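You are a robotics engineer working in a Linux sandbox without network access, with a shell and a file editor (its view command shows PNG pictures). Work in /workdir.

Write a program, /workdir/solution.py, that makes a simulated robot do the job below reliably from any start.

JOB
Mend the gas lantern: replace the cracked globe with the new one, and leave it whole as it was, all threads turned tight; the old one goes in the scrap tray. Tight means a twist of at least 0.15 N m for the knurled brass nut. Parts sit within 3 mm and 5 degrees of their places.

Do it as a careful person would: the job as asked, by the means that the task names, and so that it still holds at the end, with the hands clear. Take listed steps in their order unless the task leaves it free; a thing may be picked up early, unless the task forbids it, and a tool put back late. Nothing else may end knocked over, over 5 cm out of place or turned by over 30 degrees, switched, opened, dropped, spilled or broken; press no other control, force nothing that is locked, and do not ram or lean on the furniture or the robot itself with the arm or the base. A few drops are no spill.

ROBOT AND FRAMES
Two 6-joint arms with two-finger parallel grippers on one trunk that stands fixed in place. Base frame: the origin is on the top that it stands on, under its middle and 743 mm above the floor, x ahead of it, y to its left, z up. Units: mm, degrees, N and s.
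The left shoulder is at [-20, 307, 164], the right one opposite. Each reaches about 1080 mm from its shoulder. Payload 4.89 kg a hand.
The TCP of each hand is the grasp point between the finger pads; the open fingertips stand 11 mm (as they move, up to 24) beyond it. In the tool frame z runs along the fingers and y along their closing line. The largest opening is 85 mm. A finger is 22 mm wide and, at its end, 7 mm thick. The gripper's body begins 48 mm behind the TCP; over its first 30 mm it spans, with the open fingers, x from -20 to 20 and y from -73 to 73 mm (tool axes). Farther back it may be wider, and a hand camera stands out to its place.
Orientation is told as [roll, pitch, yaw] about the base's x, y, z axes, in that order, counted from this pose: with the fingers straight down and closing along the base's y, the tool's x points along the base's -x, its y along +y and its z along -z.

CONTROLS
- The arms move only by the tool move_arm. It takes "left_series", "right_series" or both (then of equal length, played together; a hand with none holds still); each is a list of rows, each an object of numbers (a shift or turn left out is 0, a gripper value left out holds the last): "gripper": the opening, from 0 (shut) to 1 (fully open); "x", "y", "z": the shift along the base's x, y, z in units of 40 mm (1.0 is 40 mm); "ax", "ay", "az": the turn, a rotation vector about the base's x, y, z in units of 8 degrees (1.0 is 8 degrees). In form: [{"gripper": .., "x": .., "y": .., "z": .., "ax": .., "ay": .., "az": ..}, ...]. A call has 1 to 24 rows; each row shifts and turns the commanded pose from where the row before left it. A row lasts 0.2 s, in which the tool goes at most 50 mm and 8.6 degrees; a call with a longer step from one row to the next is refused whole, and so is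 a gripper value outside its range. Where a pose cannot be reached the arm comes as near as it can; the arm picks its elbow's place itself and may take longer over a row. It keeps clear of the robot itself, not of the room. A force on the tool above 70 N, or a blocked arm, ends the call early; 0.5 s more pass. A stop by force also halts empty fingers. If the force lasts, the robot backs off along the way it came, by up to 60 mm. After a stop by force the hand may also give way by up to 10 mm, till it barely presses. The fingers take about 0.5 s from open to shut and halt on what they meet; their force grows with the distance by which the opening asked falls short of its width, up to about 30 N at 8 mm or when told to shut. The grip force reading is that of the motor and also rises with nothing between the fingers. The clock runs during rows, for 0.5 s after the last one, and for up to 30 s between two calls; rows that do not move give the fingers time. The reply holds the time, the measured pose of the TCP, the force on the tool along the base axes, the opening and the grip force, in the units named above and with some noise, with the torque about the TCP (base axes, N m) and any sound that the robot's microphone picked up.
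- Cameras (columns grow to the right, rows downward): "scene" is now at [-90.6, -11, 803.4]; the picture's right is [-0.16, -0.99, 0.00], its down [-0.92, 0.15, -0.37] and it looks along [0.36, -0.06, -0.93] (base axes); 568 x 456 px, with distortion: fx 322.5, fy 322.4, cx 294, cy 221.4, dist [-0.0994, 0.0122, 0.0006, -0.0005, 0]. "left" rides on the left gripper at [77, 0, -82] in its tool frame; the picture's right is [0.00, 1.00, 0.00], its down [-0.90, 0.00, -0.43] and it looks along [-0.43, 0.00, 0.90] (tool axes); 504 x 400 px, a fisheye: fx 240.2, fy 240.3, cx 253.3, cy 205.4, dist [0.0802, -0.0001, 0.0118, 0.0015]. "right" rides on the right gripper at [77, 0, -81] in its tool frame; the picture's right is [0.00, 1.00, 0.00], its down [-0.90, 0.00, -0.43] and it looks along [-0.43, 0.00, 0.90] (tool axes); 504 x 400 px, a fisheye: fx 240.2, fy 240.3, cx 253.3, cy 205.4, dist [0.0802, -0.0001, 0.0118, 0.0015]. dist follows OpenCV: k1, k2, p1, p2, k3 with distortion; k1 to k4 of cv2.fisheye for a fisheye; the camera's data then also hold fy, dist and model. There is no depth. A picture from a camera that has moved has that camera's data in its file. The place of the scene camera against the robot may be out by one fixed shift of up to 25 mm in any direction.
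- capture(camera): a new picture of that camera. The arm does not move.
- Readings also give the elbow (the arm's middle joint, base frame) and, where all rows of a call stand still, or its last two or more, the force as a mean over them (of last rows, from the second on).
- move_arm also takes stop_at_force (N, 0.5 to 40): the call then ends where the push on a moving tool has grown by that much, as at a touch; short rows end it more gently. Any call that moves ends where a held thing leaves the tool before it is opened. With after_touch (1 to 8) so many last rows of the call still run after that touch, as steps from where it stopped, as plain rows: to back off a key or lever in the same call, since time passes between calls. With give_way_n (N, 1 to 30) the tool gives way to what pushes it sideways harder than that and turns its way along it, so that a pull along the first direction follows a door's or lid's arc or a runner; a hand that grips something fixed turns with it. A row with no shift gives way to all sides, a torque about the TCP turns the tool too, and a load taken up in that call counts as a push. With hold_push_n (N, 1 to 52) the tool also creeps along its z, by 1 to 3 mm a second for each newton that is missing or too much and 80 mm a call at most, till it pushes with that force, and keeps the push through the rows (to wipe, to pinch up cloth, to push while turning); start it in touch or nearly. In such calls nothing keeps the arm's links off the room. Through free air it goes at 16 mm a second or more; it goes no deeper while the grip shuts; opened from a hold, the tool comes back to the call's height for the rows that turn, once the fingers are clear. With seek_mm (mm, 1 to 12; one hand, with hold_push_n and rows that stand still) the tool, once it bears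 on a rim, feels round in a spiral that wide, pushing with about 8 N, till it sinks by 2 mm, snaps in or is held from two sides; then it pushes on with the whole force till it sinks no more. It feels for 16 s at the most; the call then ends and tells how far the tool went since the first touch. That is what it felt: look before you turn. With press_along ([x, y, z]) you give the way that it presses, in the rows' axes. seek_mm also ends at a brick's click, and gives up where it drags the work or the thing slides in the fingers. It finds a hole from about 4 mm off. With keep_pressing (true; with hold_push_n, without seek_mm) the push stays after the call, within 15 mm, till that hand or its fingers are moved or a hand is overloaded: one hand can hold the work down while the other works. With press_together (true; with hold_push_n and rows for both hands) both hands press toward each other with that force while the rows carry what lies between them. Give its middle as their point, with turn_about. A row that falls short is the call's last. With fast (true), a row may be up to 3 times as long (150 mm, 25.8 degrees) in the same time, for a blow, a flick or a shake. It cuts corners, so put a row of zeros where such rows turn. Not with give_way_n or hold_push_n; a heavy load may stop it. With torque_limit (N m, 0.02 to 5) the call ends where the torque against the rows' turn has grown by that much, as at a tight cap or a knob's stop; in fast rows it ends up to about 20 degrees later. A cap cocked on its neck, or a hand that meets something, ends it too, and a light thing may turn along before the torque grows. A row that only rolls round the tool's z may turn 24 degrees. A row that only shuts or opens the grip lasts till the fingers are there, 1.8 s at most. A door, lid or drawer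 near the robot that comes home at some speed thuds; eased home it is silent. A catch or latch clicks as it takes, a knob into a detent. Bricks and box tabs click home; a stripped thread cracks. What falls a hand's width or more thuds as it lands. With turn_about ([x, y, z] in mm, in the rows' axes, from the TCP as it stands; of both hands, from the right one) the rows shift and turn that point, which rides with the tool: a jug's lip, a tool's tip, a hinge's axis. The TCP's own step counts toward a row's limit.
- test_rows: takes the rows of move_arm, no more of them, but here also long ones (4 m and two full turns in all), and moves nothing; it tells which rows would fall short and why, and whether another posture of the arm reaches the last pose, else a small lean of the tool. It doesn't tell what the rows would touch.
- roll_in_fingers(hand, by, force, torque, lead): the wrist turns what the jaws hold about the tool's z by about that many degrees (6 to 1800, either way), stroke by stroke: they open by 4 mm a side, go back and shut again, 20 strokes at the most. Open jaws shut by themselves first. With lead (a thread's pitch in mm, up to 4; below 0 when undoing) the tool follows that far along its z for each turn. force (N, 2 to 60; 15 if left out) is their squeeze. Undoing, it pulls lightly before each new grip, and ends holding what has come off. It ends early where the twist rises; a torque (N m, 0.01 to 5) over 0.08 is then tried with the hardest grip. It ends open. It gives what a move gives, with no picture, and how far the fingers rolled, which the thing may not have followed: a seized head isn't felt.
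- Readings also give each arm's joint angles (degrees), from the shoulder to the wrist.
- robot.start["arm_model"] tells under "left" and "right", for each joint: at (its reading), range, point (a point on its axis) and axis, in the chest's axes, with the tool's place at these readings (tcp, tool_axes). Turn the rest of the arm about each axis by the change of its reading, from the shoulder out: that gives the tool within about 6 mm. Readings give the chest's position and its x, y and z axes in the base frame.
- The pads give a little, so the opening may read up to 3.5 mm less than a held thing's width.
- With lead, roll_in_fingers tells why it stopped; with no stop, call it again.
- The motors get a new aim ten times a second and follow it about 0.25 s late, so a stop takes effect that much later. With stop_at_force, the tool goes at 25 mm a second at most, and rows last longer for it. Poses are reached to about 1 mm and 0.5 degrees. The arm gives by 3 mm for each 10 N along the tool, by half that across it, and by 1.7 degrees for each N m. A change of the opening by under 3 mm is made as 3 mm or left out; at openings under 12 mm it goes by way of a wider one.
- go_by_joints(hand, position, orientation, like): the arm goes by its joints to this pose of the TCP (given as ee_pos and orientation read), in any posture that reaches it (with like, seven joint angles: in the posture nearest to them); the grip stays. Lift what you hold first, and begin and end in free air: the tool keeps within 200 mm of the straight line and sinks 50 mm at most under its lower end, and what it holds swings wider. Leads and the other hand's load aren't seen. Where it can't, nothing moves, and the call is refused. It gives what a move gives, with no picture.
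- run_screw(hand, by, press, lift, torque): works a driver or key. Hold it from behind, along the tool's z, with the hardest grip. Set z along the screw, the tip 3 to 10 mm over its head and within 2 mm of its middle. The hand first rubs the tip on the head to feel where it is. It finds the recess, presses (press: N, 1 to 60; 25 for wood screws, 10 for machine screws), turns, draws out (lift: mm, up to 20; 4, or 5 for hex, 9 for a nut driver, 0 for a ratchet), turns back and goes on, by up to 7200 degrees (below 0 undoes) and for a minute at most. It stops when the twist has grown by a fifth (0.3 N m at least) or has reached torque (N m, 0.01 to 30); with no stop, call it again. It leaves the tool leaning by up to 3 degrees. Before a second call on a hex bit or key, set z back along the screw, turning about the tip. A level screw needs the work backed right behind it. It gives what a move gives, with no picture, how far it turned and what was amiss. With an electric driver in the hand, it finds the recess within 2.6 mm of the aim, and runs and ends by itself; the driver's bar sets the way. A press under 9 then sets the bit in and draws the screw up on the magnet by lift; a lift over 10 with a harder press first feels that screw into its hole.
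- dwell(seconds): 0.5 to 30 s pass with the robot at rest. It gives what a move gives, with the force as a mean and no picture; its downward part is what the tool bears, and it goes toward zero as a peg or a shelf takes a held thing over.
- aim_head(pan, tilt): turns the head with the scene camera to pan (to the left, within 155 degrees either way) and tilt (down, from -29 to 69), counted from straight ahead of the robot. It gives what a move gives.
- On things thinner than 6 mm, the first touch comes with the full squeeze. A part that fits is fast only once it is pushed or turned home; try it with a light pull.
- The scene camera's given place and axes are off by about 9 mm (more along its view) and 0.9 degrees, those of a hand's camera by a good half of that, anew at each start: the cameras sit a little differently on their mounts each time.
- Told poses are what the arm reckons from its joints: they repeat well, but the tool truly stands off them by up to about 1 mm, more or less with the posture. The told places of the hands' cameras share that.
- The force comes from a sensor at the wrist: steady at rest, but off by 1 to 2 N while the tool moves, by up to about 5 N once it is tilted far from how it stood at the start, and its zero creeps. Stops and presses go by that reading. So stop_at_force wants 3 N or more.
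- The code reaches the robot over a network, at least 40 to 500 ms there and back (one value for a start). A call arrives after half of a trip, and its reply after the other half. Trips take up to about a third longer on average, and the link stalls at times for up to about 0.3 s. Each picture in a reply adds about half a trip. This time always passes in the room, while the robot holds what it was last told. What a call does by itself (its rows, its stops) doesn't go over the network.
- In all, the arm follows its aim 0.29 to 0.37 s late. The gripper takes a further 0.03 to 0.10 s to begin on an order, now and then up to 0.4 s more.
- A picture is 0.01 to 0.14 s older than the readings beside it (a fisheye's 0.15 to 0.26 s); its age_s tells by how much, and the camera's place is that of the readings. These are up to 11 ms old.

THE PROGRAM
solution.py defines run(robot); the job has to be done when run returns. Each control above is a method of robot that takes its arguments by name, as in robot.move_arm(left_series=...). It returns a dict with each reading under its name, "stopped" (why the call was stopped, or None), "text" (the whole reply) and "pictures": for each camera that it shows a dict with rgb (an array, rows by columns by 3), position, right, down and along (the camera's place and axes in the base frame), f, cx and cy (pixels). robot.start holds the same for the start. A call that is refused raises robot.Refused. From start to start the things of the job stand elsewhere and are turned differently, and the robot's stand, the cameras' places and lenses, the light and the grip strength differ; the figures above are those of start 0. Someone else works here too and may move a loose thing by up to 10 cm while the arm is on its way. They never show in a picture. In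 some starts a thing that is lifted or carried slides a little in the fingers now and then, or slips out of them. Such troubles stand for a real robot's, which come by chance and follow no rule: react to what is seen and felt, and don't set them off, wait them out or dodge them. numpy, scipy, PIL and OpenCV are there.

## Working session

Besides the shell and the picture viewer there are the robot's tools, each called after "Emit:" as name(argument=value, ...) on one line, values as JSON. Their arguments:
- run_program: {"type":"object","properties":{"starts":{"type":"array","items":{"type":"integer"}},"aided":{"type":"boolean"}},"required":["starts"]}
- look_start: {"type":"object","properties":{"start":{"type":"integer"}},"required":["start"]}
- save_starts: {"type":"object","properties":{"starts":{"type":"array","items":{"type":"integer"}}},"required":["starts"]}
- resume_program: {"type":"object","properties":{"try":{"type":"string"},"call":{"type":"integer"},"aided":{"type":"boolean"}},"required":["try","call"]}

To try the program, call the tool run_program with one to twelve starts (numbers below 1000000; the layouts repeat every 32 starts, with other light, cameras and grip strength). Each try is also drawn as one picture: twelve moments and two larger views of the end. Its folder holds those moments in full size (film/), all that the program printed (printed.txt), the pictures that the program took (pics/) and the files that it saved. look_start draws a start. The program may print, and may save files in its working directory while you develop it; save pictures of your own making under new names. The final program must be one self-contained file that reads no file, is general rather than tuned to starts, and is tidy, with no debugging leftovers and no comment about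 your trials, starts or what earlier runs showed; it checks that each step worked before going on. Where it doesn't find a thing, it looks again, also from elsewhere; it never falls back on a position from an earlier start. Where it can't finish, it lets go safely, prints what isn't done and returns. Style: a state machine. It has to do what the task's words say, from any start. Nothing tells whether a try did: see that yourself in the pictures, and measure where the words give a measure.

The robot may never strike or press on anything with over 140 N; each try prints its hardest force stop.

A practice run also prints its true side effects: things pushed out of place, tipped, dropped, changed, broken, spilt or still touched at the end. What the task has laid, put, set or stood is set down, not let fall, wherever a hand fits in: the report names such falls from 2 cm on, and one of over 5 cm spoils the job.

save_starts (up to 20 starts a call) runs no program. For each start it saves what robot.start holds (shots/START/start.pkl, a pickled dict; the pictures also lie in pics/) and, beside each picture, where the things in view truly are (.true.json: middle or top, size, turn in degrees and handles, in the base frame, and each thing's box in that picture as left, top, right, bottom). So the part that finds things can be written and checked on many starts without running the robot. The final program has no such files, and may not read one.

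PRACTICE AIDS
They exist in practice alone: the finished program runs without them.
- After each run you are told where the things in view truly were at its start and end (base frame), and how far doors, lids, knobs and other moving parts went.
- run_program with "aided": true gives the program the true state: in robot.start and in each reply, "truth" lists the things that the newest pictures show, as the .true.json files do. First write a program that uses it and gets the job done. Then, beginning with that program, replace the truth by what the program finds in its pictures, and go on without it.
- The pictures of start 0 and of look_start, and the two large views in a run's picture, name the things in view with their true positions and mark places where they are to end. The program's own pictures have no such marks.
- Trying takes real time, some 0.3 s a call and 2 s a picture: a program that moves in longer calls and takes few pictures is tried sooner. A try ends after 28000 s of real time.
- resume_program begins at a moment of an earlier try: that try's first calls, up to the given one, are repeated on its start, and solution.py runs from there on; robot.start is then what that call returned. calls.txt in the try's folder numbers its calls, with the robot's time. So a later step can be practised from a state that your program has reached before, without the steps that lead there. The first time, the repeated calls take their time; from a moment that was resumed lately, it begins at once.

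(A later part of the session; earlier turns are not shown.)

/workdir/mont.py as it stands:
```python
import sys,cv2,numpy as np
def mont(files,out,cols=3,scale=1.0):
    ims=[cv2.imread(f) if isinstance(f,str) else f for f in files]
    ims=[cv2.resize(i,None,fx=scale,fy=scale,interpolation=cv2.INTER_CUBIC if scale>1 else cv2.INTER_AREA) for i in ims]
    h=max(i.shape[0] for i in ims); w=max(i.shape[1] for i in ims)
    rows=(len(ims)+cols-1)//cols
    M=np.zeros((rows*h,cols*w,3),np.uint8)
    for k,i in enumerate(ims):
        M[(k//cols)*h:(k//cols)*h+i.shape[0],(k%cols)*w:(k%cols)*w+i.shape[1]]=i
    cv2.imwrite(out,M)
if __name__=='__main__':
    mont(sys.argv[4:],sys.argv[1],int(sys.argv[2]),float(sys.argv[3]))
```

```bash
cd /workdir && cat dev/aided1.py; cat dev/lib.py
```

```text
import pickle, time
NAMES={'tank':'gas lantern tank','nut':'knurled brass nut','hood':'lantern hood','old':'cracked globe','new':'new globe'}
HT={'tank':214,'nut':18,'hood':42,'old':70,'new':70}
GRIP={'nut':28,'hood':45,'old':73,'new':73}; WID={'nut':28,'hood':36,'old':58,'new':58}; RAD={'nut':14,'hood':48,'old':29,'new':29}
SEAT={'nut':202,'hood':160,'new':98}
class Spy:
    def __init__(s,r):
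        s.r=r; s.start=r.start; s.Refused=r.Refused; s.T={}; s.n=0; s.log=open('calls.log','w'); s.note(r.start,'start'); s.k=0
    def note(s,rep,name):
        ch=[]
        for t in rep.get('truth') or []:
            o=s.T.get(t['name']); c=t.get('centre',t.get('top'))
            if o is None or np.abs(np.subtract(o.get('centre',o.get('top')),c)).max()>0 or o.get('tilt')!=t.get('tilt') or o.get('yaw')!=t.get('yaw'): ch.append((t['name'].split()[-2][:3]+t['name'].split()[-1],[int(v) for v in c],t.get('yaw'),t.get('tilt')))
            s.T[t['name']]=t
        ex=[x for x in rep['text'].split('\n') if not x.startswith(('left_','right_','left joints','right joints','chest','head','t:'))]
        h='left' if 'left' in name else 'right'
        print(s.n,name,rep.get('t'),*[rep.get(h+'_'+k) for k in('ee_pos','orientation','wrist_force','torque','gripper_width')] if 't' in rep else '',ch,ex,file=s.log,flush=True)
    def __getattr__(s,name):
        def f(**kw):
            rep=getattr(s.r,name)(**kw); s.n+=1; s.note(rep,name+' '+' '.join(k if 'series' in k else f'{k}={v}' for k,v in kw.items())); return rep
        return f
def run(robot):
    t0=time.time()
    R=Spy(robot); T=R.T
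    H={h:Hand(R,h) for h in HANDS}
    def snap(hand,tag):
        p=R.capture(camera=hand.name)['pictures'][hand.name]
        pickle.dump(dict(pic=p,hand=hand.name,position=hand.position,axes=hand.axes,opening=hand.opening,truth=dict(T),tag=tag,stances={h:H[h].stance for h in HANDS}),open(f'v{R.k:03d}_{tag}.pkl','wb')); R.k+=1
    for h in HANDS:
        hand=H[h]; st=hand.stance
        yaw0=0
        snap(hand,'survey')
        g=st.copy(); face=bearing(-hand.aim); g[3]=np.clip(wrap(face-hand.arm.heading(st[0],st[1])),-165,165); hand.follow([st,g]); snap(hand,'survey')
        tilt=turn(25*compass(face-90)); ax=tilt@hand.aim_axes
        hand.follow([hand.stance,hand.arm.stance(hand.aim+242*(ax[:,2]+UP),ax)]); snap(hand,'survey'); hand.follow([hand.stance,g])
    z0=T[NAMES['tank']]['foot_top_z'][0]
    def foot(n): return np.array(T[NAMES[n]]['centre'])-HT[n]/2*UP
    def tray(): return at_height(T['lantern scrap']['top'],z0)
    def obst(skip=()):
        o=HEAD_STAND+[]
        if 'tank' not in skip: o+=[pillar(foot('tank'),60,62),pillar(foot('tank'),45,108),pillar(foot('tank'),12,214)]
        if 'tray' not in skip: o.append(block(tray(),T['lantern scrap']['yaw'],140,140,28))
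        o+=[pillar(foot(n),RAD[n],HT[n]) for n in RAD if n not in skip]
        if 'lantern leaflet' in T:
            l=T['lantern leaflet']; c=at_height(l['centre'],z0)
            o+=[tent(c,l['yaw'],420,193,(27,265))]
        return o
    def load(n):
        if n is None: return ()
        g=GRIP[n]
        if n=='hood': return [(np.array([a,b,g-14.]),np.array([-a,-b,g-14.]),15) for a,b,_ in 35*compass(np.arange(0,180,45.))]
        return [(np.array([0,0,g-HT[n]+RAD[n]*.7]),np.array([0,0,g-RAD[n]*.7]),RAD[n]+2)]
    def twists(hand,P,zs,skip,held=None):
        tw=np.arange(-165,166,15.); A=hand.arm; o=obst(skip)+H[OTHER[hand.name]].arm.obstacles(H[OTHER[hand.name]].stance)[:1]
        return tw,np.array([A.clearance(np.array([A.stance_at(P+z*UP,t) for t in tw]),o,load=load(held)) for z in zs]).min(0)
    LAN=('tank','nut','hood','old')
    sc={h:min(twists(H[h],foot('new'),(73,130),('new',))[1].max(),twists(H[h],tray(),(77,130),('tray',))[1].max(),np.sort(twists(H[h],foot('tank'),(171,330),LAN)[1])[5]) for h in HANDS}
    hand=H[max(sc,key=sc.get)]; idle=H[OTHER[hand.name]]; A=hand.arm
    def best(P,zs,skip,held=None):
        tw,c=twists(hand,P,zs,skip,held); return tw[np.argmax(np.minimum(c,45)-0.08*np.abs(tw-hand.stance[3]))]
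    def make_room(stances):
        o=[c for s in stances for c in A.obstacles(s)]
        if idle.arm.clearance(idle.stance,o)[0]>25: return
        extra=[A.stance_at(P+z*UP,t) for P,zs in((foot('new'),(73,200)),(tray(),(73,200)),(foot('tank'),(171,340))) for z in zs for t in (0,120,-120)]
        o2=[c for s in extra for c in A.obstacles(s)]
        C=np.array([[hd-idle.arm.heading(0,r),r,z,idle.stance[3],0,0] for hd in range(-160,161,20) for r in (200,320,450) for z in (430,560,680)],float)
        c=np.minimum(idle.arm.clearance(C,o),idle.arm.clearance(C,obst())+10); c2=idle.arm.clearance(C,o2)
        cost=np.array([row_count(idle.stance,x) for x in C])-np.minimum(c,60)*0.5-np.minimum(c2,60)*0.3
        oo=obst()+A.obstacles(hand.stance)
        for i in np.argsort(cost)[:25]:
            if c[i]<20: continue
            way=plan_route(idle.stance,C[i],lambda s:idle.arm.clearance(s,oo))
            if way is not None: idle.follow(way); return
        raise Trouble('no parking')
    def go(P,tw,held=None,low=0):
        goal=A.stance_at(P,tw); o=obst((held,))+idle.arm.obstacles(idle.stance)[:1]
        way=plan_route(hand.stance,goal,lambda s:A.clearance(s,o,hand.opening,load(held)))
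        if way is None: raise Trouble('no route %s %s'%(P,A.clearance(np.array([hand.stance,goal]),o,hand.opening,load(held))))
        make_room(list(fill_in(way,density=0.7))+[A.stance_at(P-low*UP,tw)])
        hand.follow(way,CARRY_SHIFT if held else ROW_SHIFT)
    def check(n):
        if abs(hand.opening-WID[n])>4: 
            hand.play(pause(10)); snap(hand,'lost_'+n); hand.grip(85); hand.move(at_height(hand.aim,330)); snap(hand,'lost_'+n); print(T[NAMES[n]]); raise Trouble('lost '+n)
    def pick(n,skip,hover,lift):
        tw=best(foot(n),(GRIP[n],GRIP[n]+hover),skip); hand.grip(85)
        for _ in range(3):
            tw=best(foot(n),(GRIP[n],GRIP[n]+hover),skip)
            F=foot(n); go(F+(GRIP[n]+hover)*UP,tw,low=hover); snap(hand,'hover_'+n)
            if np.linalg.norm(foot(n)-F)<3:
                P=foot(n)+GRIP[n]*UP
                if hand.feel(P): print('touch')
                hand.settle(P); snap(hand,'at_'+n)
                if np.linalg.norm(foot(n)-F)<3: break
                hand.move(hand.aim+hover*UP); snap(hand,'moved_'+n)
            print('MOVED',n,F,foot(n))
        hand.grip(0); check(n); snap(hand,'grip_'+n)
        if lift:
            hand.play(hand.line(hand.aim+15*UP,shift=4)+hand.line(hand.aim+(lift-15)*UP,shift=20)); check(n); snap(hand,'lift_'+n)
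    def put(n,P,skip,hover,near,off=(0,0,0)):
        tw=best(P,(GRIP[n],GRIP[n]+hover),skip+(n,),n)
        go(P+(GRIP[n]+hover)*UP,tw,n,low=hover); check(n); snap(hand,'carry_'+n)
        d=hand.position-foot(n); hand.tare()
        Q=P+d+near*UP+off; hand.move(Q); hand.settle(Q); snap(hand,'near_'+n)
        t=hand.feel(hand.aim-(near+5)*UP); (t and abs(hand.position[2]-(P+d)[2])<2) or print('put',n,t,'left',(hand.position-(P+d)).round(1),T[NAMES[n]]['tilt'])
        if hand.position[2]-(P+d)[2]>2.5:
            hand.play(pause(8),hold_push_n=8); print(' pushed',(hand.position-(P+d)).round(1),hand.force,T[NAMES[n]]['tilt'])
    def leave(n,rise):
        hand.grip(WID[n]+25); hand.move(hand.aim+rise*UP); hand.tare(); snap(hand,'left_'+n)
    def spot(n):
        pts=np.array([[60,420],[60,-420],[0,0],foot('tank')[:2]+(50,0),tray()[:2]+(50,0),foot('new')[:2]+(20,0)],np.float32); hull=cv2.convexHull(pts)
        C=np.array([(x,y,z0) for x in range(0,600,20) for y in range(-400,400,20) if cv2.pointPolygonTest(hull,(float(x),float(y)),True)>RAD[n]-10],float)
        o=obst((n,))+[pillar(foot('new'),80,6)]+[pillar(at_height(H[h].arm.shoulder,z0),110,6) for h in HANDS]
        g=np.min([f(C+3*UP) for f in o],axis=0)-RAD[n]
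        C=C[np.argsort(-np.minimum(g,45)+0.05*level_distance(C,foot('tank')))]
        for P in C[:80]:
            if twists(hand,P,(GRIP[n],GRIP[n]+50),(n,))[1].max()>20: return P
        raise Trouble('no spot')
    try:
        hand.grip(85)
        for tw,z in ((-120,400),(0,400),(120,400),(120,275),(0,275),(-120,275)):
            go(foot('tank')+z*UP,tw); snap(hand,'calib')
        P=foot('nut')+GRIP['nut']*UP
        hand.play(hand.roll(-35)); hand.feel(P); hand.settle(P); snap(hand,'at_nut'); hand.tare(); hand.grip(0); check('nut'); snap(hand,'grip_nut')
        hand.play(pause(4)+hand.roll(60,10),hold_push_n=15); 
        hand.play(hand.roll(250),hold_push_n=7)
        for i in range(10):
            hand.play([row((foot('nut')[2]+28-hand.aim[2])*UP,opening=38)]+hand.roll(-310)+[row(),row(opening=0)])
            hand.play([row(-2*UP)]+hand.roll(310,rise=0.86)+[row(),row(3.2*UP)]+pause(2))
            if hand.force[2]>-2.0:
                hand.play([row(1.5*UP)]+pause(2))
                if hand.force[2]>-2.0: break
                hand.play([row(-1.5*UP)])
            hand.play([row(-1.2*UP)])
        print('off after',i+2,hand.reply['t'])
        hand.move(hand.aim+35*UP,shift=6); check('nut'); snap(hand,'lift_nut')
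        put('nut',spot('nut'),(),50,12); leave('nut',50)
        pick('hood',LAN,55,80); put('hood',spot('hood'),(),50,12); leave('hood',50)
        pick('old',LAN,85,145); put('old',tray()+4*UP,('tray',),60,12); leave('old',50)
        pick('new',('new',),50,40); put('new',foot('tank')+98*UP,LAN,145,22); leave('new',90)
        pick('hood',('hood',),50,40); put('hood',foot('tank')+160*UP,LAN+('new',),80,60); leave('hood',60)
        pick('nut',('nut',),50,40); put('nut',foot('tank')+208*UP,LAN+('new',),35,12)
        for i in range(10):
            a=hand.stance[3]+160
            ok=hand.play(pause(2)+hand.roll(-a,22 if foot('nut')[2]>z0+203.5 else 9),hold_push_n=8,torque_limit=0.12); True or print('stroke',i,ok,hand.position,hand.force.round(1),hand.reading('torque')[2],T[NAMES['nut']]['centre'],T[NAMES['nut']]['yaw'],T[NAMES['tank']]['yaw'])
            if not ok: break
            hand.play([row((hand.position[2]-hand.aim[2])*UP),row(),row(opening=38)]+hand.roll(320,rise=foot('nut')[2]+28-hand.position[2])+[row(),row(opening=0)])
        if hand.stance[3]<-120: hand.play([row(opening=38)]+hand.roll(90)+[row(),row(opening=0)])
        hand.play([row(-4.2*UP)])
        n=0
        for i in range(10):
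            hand.play(hand.roll(-4)); tq=hand.reading('torque')[2]; print(tq,wrap(T[NAMES['nut']]['yaw']-T[NAMES['tank']]['yaw']),end='; ')
            n+=tq>0.25
            if n==2: break
        hand.play([row((hand.position[2]-hand.aim[2])*UP),row()]); leave('nut',60)
    except Trouble as e: print('TROUBLE',e)
    
import glob as _g
for _f in sorted(_g.glob('/workdir/src/*.py')): exec(compile(open(_f).read(),_f,'exec'))
```

```bash
cd /workdir; cat dev/ds.py
```

```text
from lib import *
import pickle,glob,os,sys,time
sys.path.insert(0,'/workdir')
from mont import mont
np.set_printoptions(precision=2,suppress=True,linewidth=200)
NAMES={'tank':'gas lantern tank','nut':'knurled brass nut','hood':'lantern hood','old':'cracked globe','new':'new globe'}
HT={'tank':214,'nut':18,'hood':42,'old':70,'new':70}
_s=pickle.load(open('/workdir/shots/0/start.pkl','rb')); ARMS={h:Arm(_s['arm_model'][h],_s['chest position']) for h in HANDS}
RUNS=sorted(glob.glob('/workdir/runs/01[01]_*'))+['/workdir/runs/009_start4']
def load(f,mounts=None,slack=1.5):
    d=pickle.load(open(f,'rb')); v=View(d['pic'],np.zeros(6) if mounts is None else mounts[d['hand']]); v.d=d; v.f=f
    for m,a,h in gripper_boxes(d['position'],d['axes'],d['opening']): v.hide_box(m,a,h+slack)
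    for h in HANDS:
        if 'stances' in d:
            for k,(a,b,r) in ARMS[h].links(d['stances'][h][None],85)[1].items():
                if h!=d['hand'] or k in('column','shoulder','upper arm'): v.hide_capsule(a[0],b[0],r)
    v.hide_capsule(*HEAD_POLE[:2],22+slack); v.hide_box(np.array([-28.,0,85]),np.eye(3),np.array([98,33,23.])); v.hide_box(np.array([0.,0,25]),np.eye(3),np.array([42,42,35.]))
    return v
def tfoot(v,n): return np.array(v.d['truth'][NAMES[n]]['centre'],float)-HT[n]/2*UP
def files(run,*tags): return [f for t in tags for f in sorted(glob.glob(f'{run}/v*{t}*.pkl'))]
def draw(v,items,S=2,crop=None,mask=False,text=''):
    im=v.d['pic']['rgb'][:,:,::-1].copy()
    if mask:
        m=cv2.resize((v.free_depth<9000).astype(np.uint8),None,fx=2,fy=2,interpolation=0)>0; im[m]=im[m]*0.6+np.array([0,90,0])
    im=cv2.resize(im,None,fx=S,fy=S,interpolation=cv2.INTER_CUBIC)
    for shape,pose in items:
        own,t,real=(p[0] for p in shape.outline(eyes_of(v,pose[None]),1.0)); P=to_base(pose,own[real]); px=v.project(P[v.shows(P)])
        for p in px: cv2.circle(im,tuple(np.round(((p+0.5)*S-0.5)*16).astype(int).tolist()),14,(0,255,0),-1,cv2.LINE_AA,4)
    if crop is not None:
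        if np.isscalar(crop):
            c=v.project(to_base(items[0][1],items[0][0].patches.mean(0)[None]))[0].astype(int); c=np.clip(c,crop,[504-crop,400-crop]); crop=(c[0]-crop,c[1]-crop,c[0]+crop,c[1]+crop)
        im=im[int(crop[1]*S):int(crop[3]*S),int(crop[0]*S):int(crop[2]*S)].copy()
    cv2.putText(im,v.f.split('start')[1].replace('.pkl','')+' '+text,(3,14),0,0.45,(0,255,255),1)
    return im
def show(ims,cols): mont(ims,'/workdir/tmp/m1.png',cols,1)
```

```bash
cd /workdir && for f in t6 t7 t8 t9 t9b; do echo "#### $f"; cat dev/$f.py; done; cat dev/pv.py; cat dev/lg; cat mont.py
```

```text
#### t6
from t3 import *
for run in RUNS:
    V=[load(x,None,8) for x in (files(run,'000_','002_','003_','005_') if '011_' in run else files(run,'survey'))]; T=V[-1].d['truth']; t=time.time()
    R=[]
    for v in V:
        xy=v.spots('blue',175,8); p,s=search([v],LANTERN,upright(np.column_stack([xy,np.full(len(xy),-5.)])),[6,6,14,0,0,0],None)
        R.append((s,p))
    R.sort(key=lambda r:-r[0]); foot=tfoot(V[-1],'tank')
    out=' '.join('%.2f:%3d'%(s,level_distance(p,foot)) for s,p in R[:4] if p is not None); t1=time.time()
    for v in V: v.hide_capsule(foot+40*UP,foot+175*UP,55)
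    G=grid(range(-400,700,20),range(-500,501,20),[-5],range(-180,180,8))
    p,s=search(V,LEAFLET,upright(G[:,:3],G[:,3]),[14,14,5,0,0,5],None); t2=time.time()
    L=leaf(run)
    far=G[(level_distance(G,p)>70)]
    p2,s2=search(V,LEAFLET,upright(far[:,:3],far[:,3]),[14,14,5,0,0,5],None)
    print(run[-3:],out,'%.1fs'%(t1-t),'| leaflet',(p-(0 if L is None else L))[[0,1,2,5]].round(),'%.2f second %.2f %.1fs'%(s,s2,t2-t1),flush=True)
#### t7
from t3 import *
ims=[]
for run in RUNS:
    V=[load(x,None,8) for x in (files(run,'000_','002_','003_','005_') if '011_' in run else files(run,'survey'))]; foot=tfoot(V[-1],'tank')
    for v in V: v.hide_capsule(foot+40*UP,foot+175*UP,55)
    G=grid(range(-400,700,20),range(-500,501,20),[-5],range(-180,180,8))
    p,s=search(V,LEAFLET,upright(G[:,:3],G[:,3]),[14,14,5,0,0,5],None)
    L=leaf(run)
    far=G[(level_distance(G,p)>70)]
    p2,s2=search(V,LEAFLET,upright(far[:,:3],far[:,3]),[14,14,5,0,0,5],None)
    print(run[-3:],(p-(0 if L is None else L))[[0,1,2,5]].round(),'%.2f second %.2f'%(s,s2),(p2-p)[[0,1,5]].round(),flush=True)
    if run[-3:] in('rt8','t12','rt2'): ims+=[draw(v,[(LEAFLET,p)],1,None,True) for v in V[1::2]]
show(ims,3)
#### t8
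from t3 import *
def cands(V,colour,h,z0,sp):
    xy=np.unique(np.vstack([v.spots(colour,z0+h,sp) for v in V]),axis=0); xy=xy[(xy[:,0]>-150)&(xy[:,0]<700)&(abs(xy[:,1])<600)]
    return np.column_stack([xy,np.full(len(xy),z0)])
if __name__=='__main__':
  for run in RUNS:
    if run not in M: continue
    V=[load(x,None,6) for x in files(run,'calib')]; foot=tfoot(V[-1],'tank'); z0=foot[2]; t=time.time()
    P=[search([v],LANTERN,upright(foot+grid(range(-24,25,6),range(-24,25,6),range(-30,31,10))),[4,4,6,0,0,0],[5,5,5,.01,.01,.01]) for v in V]
    A=np.vstack([np.hstack([np.eye(3)[:,:2],-v.told_axes]) for v in V]); b=np.concatenate([p[:3]-z0*UP for p,s in P]); x=np.linalg.lstsq(A,b)[0]
    mounts={h:np.zeros(6) for h in HANDS}; m=mounts[V[0].d['hand']]; m[:3]=x[2:]
    V=[load(f,mounts) for f in files(run,'calib')]
    p=refine(V,LANTERN,upright([*x[:2],z0]),[10,10,.01,.01,.01,.01],[4,4,8,.4,.4,.4])
    out='%s min %.2f'%(run[-3:],min(s for p,s in P))+' dm %s %.2f'%((m-M[run][V[0].d['hand']])[:3].round(1),LANTERN.match(V,p[None])[0]); M[run]=mounts; t1=time.time()
    V+=[v for v in [load(f,mounts) for f in files(run,'002_','005_')] if v.mount is m]
    for v in V: v.hide_capsule(foot+40*UP,foot+175*UP,55)
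    C=cands(V,'red',28,z0,12); C=upright(np.repeat(C,6,0),np.tile(np.arange(0,90,15.),len(C))); T=V[0].d['truth']
    p,s=search(V,TRAY,C,[8,8,0,0,0,9],[3,3,.01,.01,.01,3]); out+=' | tray %s %d %.2f'%((p[:2]-T['lantern scrap']['top'][:2]).round(),(p[5]-T['lantern scrap']['yaw']+45)%90-45,s); t2=time.time()
    C=upright(cands(V,'pale',50,z0+3,6)); p,s=search(V,GLOBE,C,[5,5,3,7,7,0],[3,3,2,5,5,.01]); t3=time.time()
    p2,s2=search(V,GLOBE,C[level_distance(C,p)>50],[5,5,3,7,7,0],[3,3,2,5,5,.01])
    print(out,'| globe',(p[:3]+35*axis_of(p)-T['new globe']['centre']).round(),round(np.hypot(*p[3:5])),T['new globe']['tilt'],'%.2f 2nd %.2f'%(s,s2),np.diff([t,t1,t2,t3]).round(1),flush=True)
  pickle.dump(M,open('/workdir/tmp/mounts.pkl','wb'))
#### t9
from t8 import *
import collections
SH={'nut':NUT,'hood':HOOD,'old':GLOBE,'new':GLOBE}; GRIP={'nut':28,'hood':45,'old':73,'new':73}
R=collections.defaultdict(list)
for run in list(M)[int(sys.argv[1])::2]:
    for f in sorted(files(run,'hover_','at_','grip_','lift_','carry_','near_','left_')):
        if 'nut' not in f: continue
        v=load(f,M[run]); kind,n=v.d['tag'].split('_'); S=SH[n]; c=np.array(v.d['truth'][NAMES[n]]['centre']); foot=tfoot(v,n)
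        tilt={'nut':4,'hood':1.5}.get(n,6)
        if kind in('hover','at','left'):
            C=upright(foot+grid(range(-12,13,3),range(-12,13,3),[0])+[1.4,1.4,0]); zp=.3 if n!='new' else 3
        else:
            C=upright(v.d['position']-GRIP[n]*UP+grid([-3,0,3],[-3,0,3],range(-12,4,3))); zp=3
        p,s=search([v],S,C,[2,2,zp*.7,tilt*1.2,tilt*1.2,0],[3,3,zp,tilt,tilt,.01])
        e=(p[:3]-foot)@v.d['axes']
        C=upright(foot+grid(range(-100,101,4),range(-100,101,4),[0])); C=C[level_distance(C,foot)>S.radius]
        s2=search([v],S,C,[2,2,zp*.7,tilt,tilt,0],[3,3,zp,tilt,tilt,.01])[1] if kind=='hover' else 0
        on='L' if level_distance(foot,tfoot(v,'tank'))<20 else 'T'
        R[n,kind,on].append((f,np.r_[e,np.hypot(*p[3:5])-v.d['truth'][NAMES[n]]['tilt'],s,s2,(p[:3]-v.d['position'])@v.d['axes']]))
pickle.dump(dict(R),open(f'/workdir/tmp/close{sys.argv[1]}.pkl','wb'))
#### t9b
from ds import *
A,B=[pickle.load(open(f'/workdir/tmp/close{i}.pkl','rb')) for i in (0,1)]
for k in sorted(set(A)|set(B)):
    L=A.get(k,[])+B.get(k,[]); E=np.array([e for f,e in L]); w=np.abs(E[:,:3]).max(1).argmax()
    print('%-4s %-5s %s %2d'%(*k,len(E)),'mean',E[:,:4].mean(0).round(1),'sd',E[:,:4].std(0).round(1),'score %.2f..%.2f 2nd<%.2f'%(E[:,4].min(),E[:,4].max(),E[:,5].max()),'worst',L[w][0].split('start')[1][:7],E[w,:3].round(1))
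import sys,glob,pickle,cv2,numpy as np
sys.path.insert(0,'/workdir')
from mont import mont
# pv.py RUN cols scale crop(x0,y0,x1,y1|-) patterns...
run=sys.argv[1]; ims=[]
for pat in sys.argv[5:]:
    for f in sorted(glob.glob(f'/workdir/runs/{run}/v*{pat}*.pkl')):
        im=pickle.load(open(f,'rb'))['pic']['rgb'][:,:,::-1].copy()
        if sys.argv[4]!='-':
            x0,y0,x1,y1=map(int,sys.argv[4].split(',')); im=im[y0:y1,x0:x1].copy()
        im=cv2.resize(im,None,fx=float(sys.argv[3]),fy=float(sys.argv[3]),interpolation=cv2.INTER_CUBIC if float(sys.argv[3])>1 else cv2.INTER_AREA)
        cv2.putText(im,f.split('/')[-2].split('start')[1]+' '+f.split('/')[-1][1:-4],(3,14),0,0.5,(0,255,0),1); ims.append(im)
mont(ims,'/workdir/tmp/m1.png',int(sys.argv[2]),1)
#!/bin/bash
sed -e 's/move_arm//; s/_series//; s/the force on the tool changed[^"]*/TOUCH/; s/hand out of reach, approached as far as the arm can//' | tr -d "',[]" | cut -c1-${1:-230}
import sys,cv2,numpy as np
def mont(files,out,cols=3,scale=1.0):
    ims=[cv2.imread(f) if isinstance(f,str) else f for f in files]
    ims=[cv2.resize(i,None,fx=scale,fy=scale,interpolation=cv2.INTER_CUBIC if scale>1 else cv2.INTER_AREA) for i in ims]
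    h=max(i.shape[0] for i in ims); w=max(i.shape[1] for i in ims)
    rows=(len(ims)+cols-1)//cols
    M=np.zeros((rows*h,cols*w,3),np.uint8)
    for k,i in enumerate(ims):
        M[(k//cols)*h:(k//cols)*h+i.shape[0],(k%cols)*w:(k%cols)*w+i.shape[1]]=i
    cv2.imwrite(out,M)
if __name__=='__main__':
    mont(sys.argv[4:],sys.argv[1],int(sys.argv[2]),float(sys.argv[3]))
```

View /workdir/start0/pics/000_scene.png

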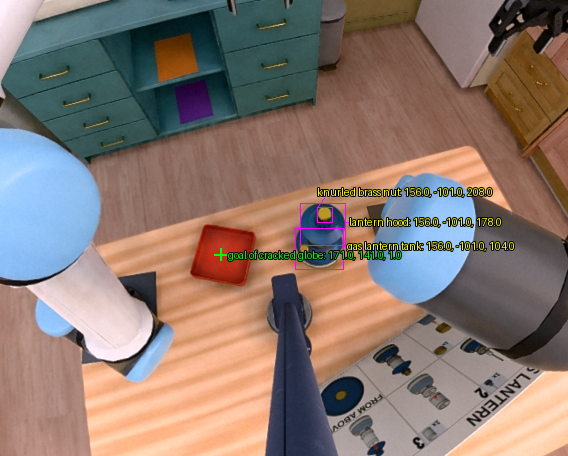

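```bash
cd /workdir && ls shots/0 shots/0/pics; cat shots/0/pics/*scene.true.json; ls runs; ls runs/011_start0; cut -c1-260 runs/011_start0/calls.log | sed -n '1,12p;40,60p'
```

```text
shots/0:
pics
start.pkl

shots/0/pics:
000_left.json
000_left.png
000_left.true.json
000_right.json
000_right.png
000_right.true.json
000_scene.json
000_scene.png
000_scene.true.json
{"time_s": 0.0, "things": [{"name": "gas lantern tank", "centre": [156.0, -101.0, 104.0], "size": [118.0, 118.0, 214.0], "yaw": 116.0, "tilt": 0, "foot_top_z": [-3.0, 211.0], "box": [295, 228, 343, 269]}, {"name": "new globe", "centre": [188.0, -352.0, 38.0], "size": [58.0, 57.0, 70.0], "yaw": -80.0, "tilt": 0, "foot_top_z": [3.0, 73.0]}, {"name": "lantern hood", "centre": [156.0, -101.0, 178.0], "size": [96.0, 94.0, 42.0], "yaw": 116.0, "tilt": 0, "foot_top_z": [157.0, 199.0], "box": [300, 203, 345, 245]}, {"name": "knurled brass nut", "centre": [156.0, -101.0, 208.0], "size": [28.0, 28.0, 18.0], "yaw": 116.0, "tilt": 0, "foot_top_z": [199.0, 217.0], "box": [317, 207, 332, 222]}, {"name": "cracked globe", "centre": [156.0, -101.0, 130.0], "size": [58.0, 57.0, 70.0], "yaw": 116.0, "tilt": 0, "foot_top_z": [95.0, 165.0]}, {"name": "lantern scrap", "top": [171.0, 141.0, 1.0], "size": [134.0, 134.0], "yaw": 71.0}]}002_start1
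004_start11
005_start1
006_start1
007_start1
008_start1
009_start1
009_start4
010_start11
010_start20
010_start27
010_start3
010_start6
010_start7
011_start0
011_start1
011_start10
011_start12
011_start13
011_start14
011_start15
011_start16
011_start2
011_start5
011_start8
011_start9
012_start1
012_start3
013_start8
014_start8
calls.log
calls.txt
film
film.png
pics
printed.txt
solution.py
v000_survey.pkl
v001_survey.pkl
v002_survey.pkl
v003_survey.pkl
v004_survey.pkl
v005_survey.pkl
v006_calib.pkl
v007_calib.pkl
v008_calib.pkl
v009_calib.pkl
v010_calib.pkl
v011_calib.pkl
v012_at_nut.pkl
v013_grip_nut.pkl
v014_lift_nut.pkl
v015_carry_nut.pkl
v016_near_nut.pkl
v017_left_nut.pkl
v018_hover_hood.pkl
v019_at_hood.pkl
v020_grip_hood.pkl
v021_lift_hood.pkl
v022_carry_hood.pkl
v023_near_hood.pkl
v024_left_hood.pkl
v025_hover_old.pkl
v026_at_old.pkl
v027_grip_old.pkl
v028_lift_old.pkl
v029_carry_old.pkl
v030_near_old.pkl
v031_left_old.pkl
v032_hover_new.pkl
v033_at_new.pkl
v034_grip_new.pkl
v035_lift_new.pkl
v036_carry_new.pkl
v037_near_new.pkl
v038_left_new.pkl
v039_hover_hood.pkl
v040_at_hood.pkl
v041_grip_hood.pkl
v042_lift_hood.pkl
v043_carry_hood.pkl
v044_near_hood.pkl
v045_left_hood.pkl
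v046_hover_nut.pkl
v047_at_nut.pkl
v048_grip_nut.pkl
v049_lift_nut.pkl
v050_carry_nut.pkl
v051_near_nut.pkl
v052_left_nut.pkl
0 start 0.0 [317.6, -462.5, 431.1] [0.1, 0.0, 0.0] [0.2, 0.2, -0.2] [-0.02, 0.02, -0.01] 85.1 [('lantank', [156, -101, 104], 116.0, 0), ('newglobe', [188, -352, 38], -80.0, 0), ('lanhood', [156, -101, 178], 116.0, 0), ('branut', [156, -101, 208], 116.0, 0), ('
1 capture camera=left None [] ['taken']
2 move_arm left_series 2.8 [473.1, -36.8, 443.4] [-0.2, -0.1, 175.5] [-0.4, 0.5, -0.2] [-0.08, -0.06, -0.01] 85.1 [] []
3 capture camera=left None [] ['taken']
4 move_arm left_series 4.8 [371.4, -28.6, 466.5] [0.0, -24.6, 175.5] [0.3, -0.7, -0.2] [0.08, 0.06, -0.02] 85.1 [] []
5 capture camera=left None [] ['taken']
6 move_arm left_series 7.0 [472.6, -36.9, 444.0] [0.0, -0.1, 175.5] [-0.9, 0.6, 0.0] [-0.09, -0.13, 0.01] 85.1 [] []
7 capture camera=right None [] ['taken']
8 move_arm right_series 9.5 [317.7, -462.4, 430.9] [0.1, -0.1, 124.7] [0.3, -0.1, 0.1] [0.04, 0.05, 0.0] 85.1 [] []
9 capture camera=right None [] ['taken']
10 move_arm right_series 11.5 [260.0, -378.1, 454.2] [0.1, -24.9, 124.5] [2.4, 0.7, 0.9] [-0.11, 0.26, 0.13] 85.1 [] []
11 capture camera=right None [] ['taken']
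39 move_arm left_series 68.5 [155.8, -101.3, 228.5] [-0.2, 0.1, 90.1] [-0.5, 0.0, -4.0] [0.04, -0.09, 0.02] 27.8 [] []
40 move_arm left_series 73.6 [156.1, -101.3, 228.8] [0.1, -0.2, 140.4] [-0.3, 0.9, -0.6] [-0.06, -0.09, -0.03] 27.8 [] []
41 move_arm left_series 78.3 [155.8, -101.4, 229.7] [0.1, -0.1, 90.0] [-0.5, -0.4, -6.2] [0.0, -0.12, 0.01] 27.8 [('branut', [156, -101, 211], -96.0, 0)] []
42 move_arm left_series 79.4 [155.8, -101.4, 229.7] [0.1, -0.1, 90.0] [-0.7, -0.1, -3.9] [0.05, -0.12, 0.01] 27.8 [] []
43 move_arm left_series 84.5 [156.0, -101.1, 230.5] [-0.1, -0.2, 140.2] [0.6, 1.2, -0.1] [-0.06, -0.01, -0.01] 28.1 [('lanhood', [155, -100, 178], 118.0, 0)] []
44 move_arm left_series 89.2 [155.6, -101.4, 231.3] [-0.1, -0.1, 90.1] [0.0, -0.2, -6.7] [-0.03, -0.07, 0.01] 28.1 [('branut', [156, -101, 212], -146.0, 0)] []
45 move_arm left_series 90.3 [155.6, -101.4, 231.3] [-0.1, -0.1, 90.1] [-0.3, 0.2, -4.4] [0.0, -0.05, 0.01] 28.1 [] []
46 move_arm left_series 95.6 [156.1, -101.3, 229.9] [-0.1, -0.2, 140.1] [0.5, 1.6, 0.0] [-0.09, -0.04, 0.02] 27.8 [] []
47 move_arm left_series 100.3 [155.7, -101.4, 231.0] [0.1, -0.2, 90.3] [0.3, -0.3, -5.8] [-0.02, -0.01, 0.02] 27.8 [('branut', [156, -101, 213], 164.0, 0)] []
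48 move_arm left_series 101.4 [155.6, -101.4, 231.0] [0.0, -0.2, 90.3] [0.0, 0.3, -3.3] [-0.01, -0.02, 0.01] 27.8 [] []
49 move_arm left_series 106.5 [155.9, -101.1, 231.8] [0.0, -0.1, 139.9] [0.3, 0.8, -0.3] [-0.09, 0.02, -0.01] 27.8 [] []
50 move_arm left_series 111.2 [155.8, -101.3, 232.7] [0.1, -0.1, 90.0] [-0.3, -0.2, -6.8] [-0.04, -0.11, 0.01] 27.8 [('branut', [156, -101, 214], 114.0, 0)] []
51 move_arm left_series 112.3 [155.8, -101.3, 232.7] [0.1, -0.1, 90.0] [-0.3, 0.2, -4.1] [0.0, -0.06, 0.0] 27.8 [] []
52 move_arm left_series 117.4 [156.0, -101.3, 232.9] [-0.1, -0.2, 140.3] [-0.1, 0.9, -0.4] [-0.06, -0.06, 0.0] 27.8 [('craglobe', [155, -100, 130], 118.0, 0)] []
53 move_arm left_series 122.1 [155.9, -101.5, 235.6] [0.0, -0.2, 90.2] [-0.6, 0.0, -1.2] [0.0, -0.09, 0.0] 27.8 [('branut', [156, -101, 216], 64.0, 0)] []
54 move_arm left_series 123.6 [155.8, -101.5, 237.2] [0.0, -0.2, 90.2] [-0.7, -0.4, -1.5] [0.05, -0.1, 0.0] 27.8 [('branut', [156, -101, 218], 64.0, 0)] []
55 move_arm left_series 125.7 [156.1, -101.3, 271.8] [0.0, -0.2, 90.2] [0.0, -0.2, -1.3] [0.04, 0.0, -0.01] 27.8 [('branut', [156, -101, 253], 64.0, 0)] []
56 capture camera=left None [] ['taken']
57 move_arm right_series 161.9 [-4.5, -624.5, 559.5] [-0.4, 0.0, 18.3] [0.1, -0.7, -0.2] [0.12, 0.0, -0.01] 85.1 [] []
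58 move_arm right_series 163.4 [-33.6, -597.1, 559.2] [-0.3, -0.2, 5.0] [0.2, -0.5, -0.1] [0.09, 0.01, 0.03] 85.1 [] []
59 move_arm left_series 166.9 [60.2, -180.4, 75.5] [-0.1, 0.0, 72.9] [-0.6, -0.3, -1.0] [0.05, -0.09, -0.01] 27.8 [('branut', [60, -180, 56], 47.0, 0)] []
```

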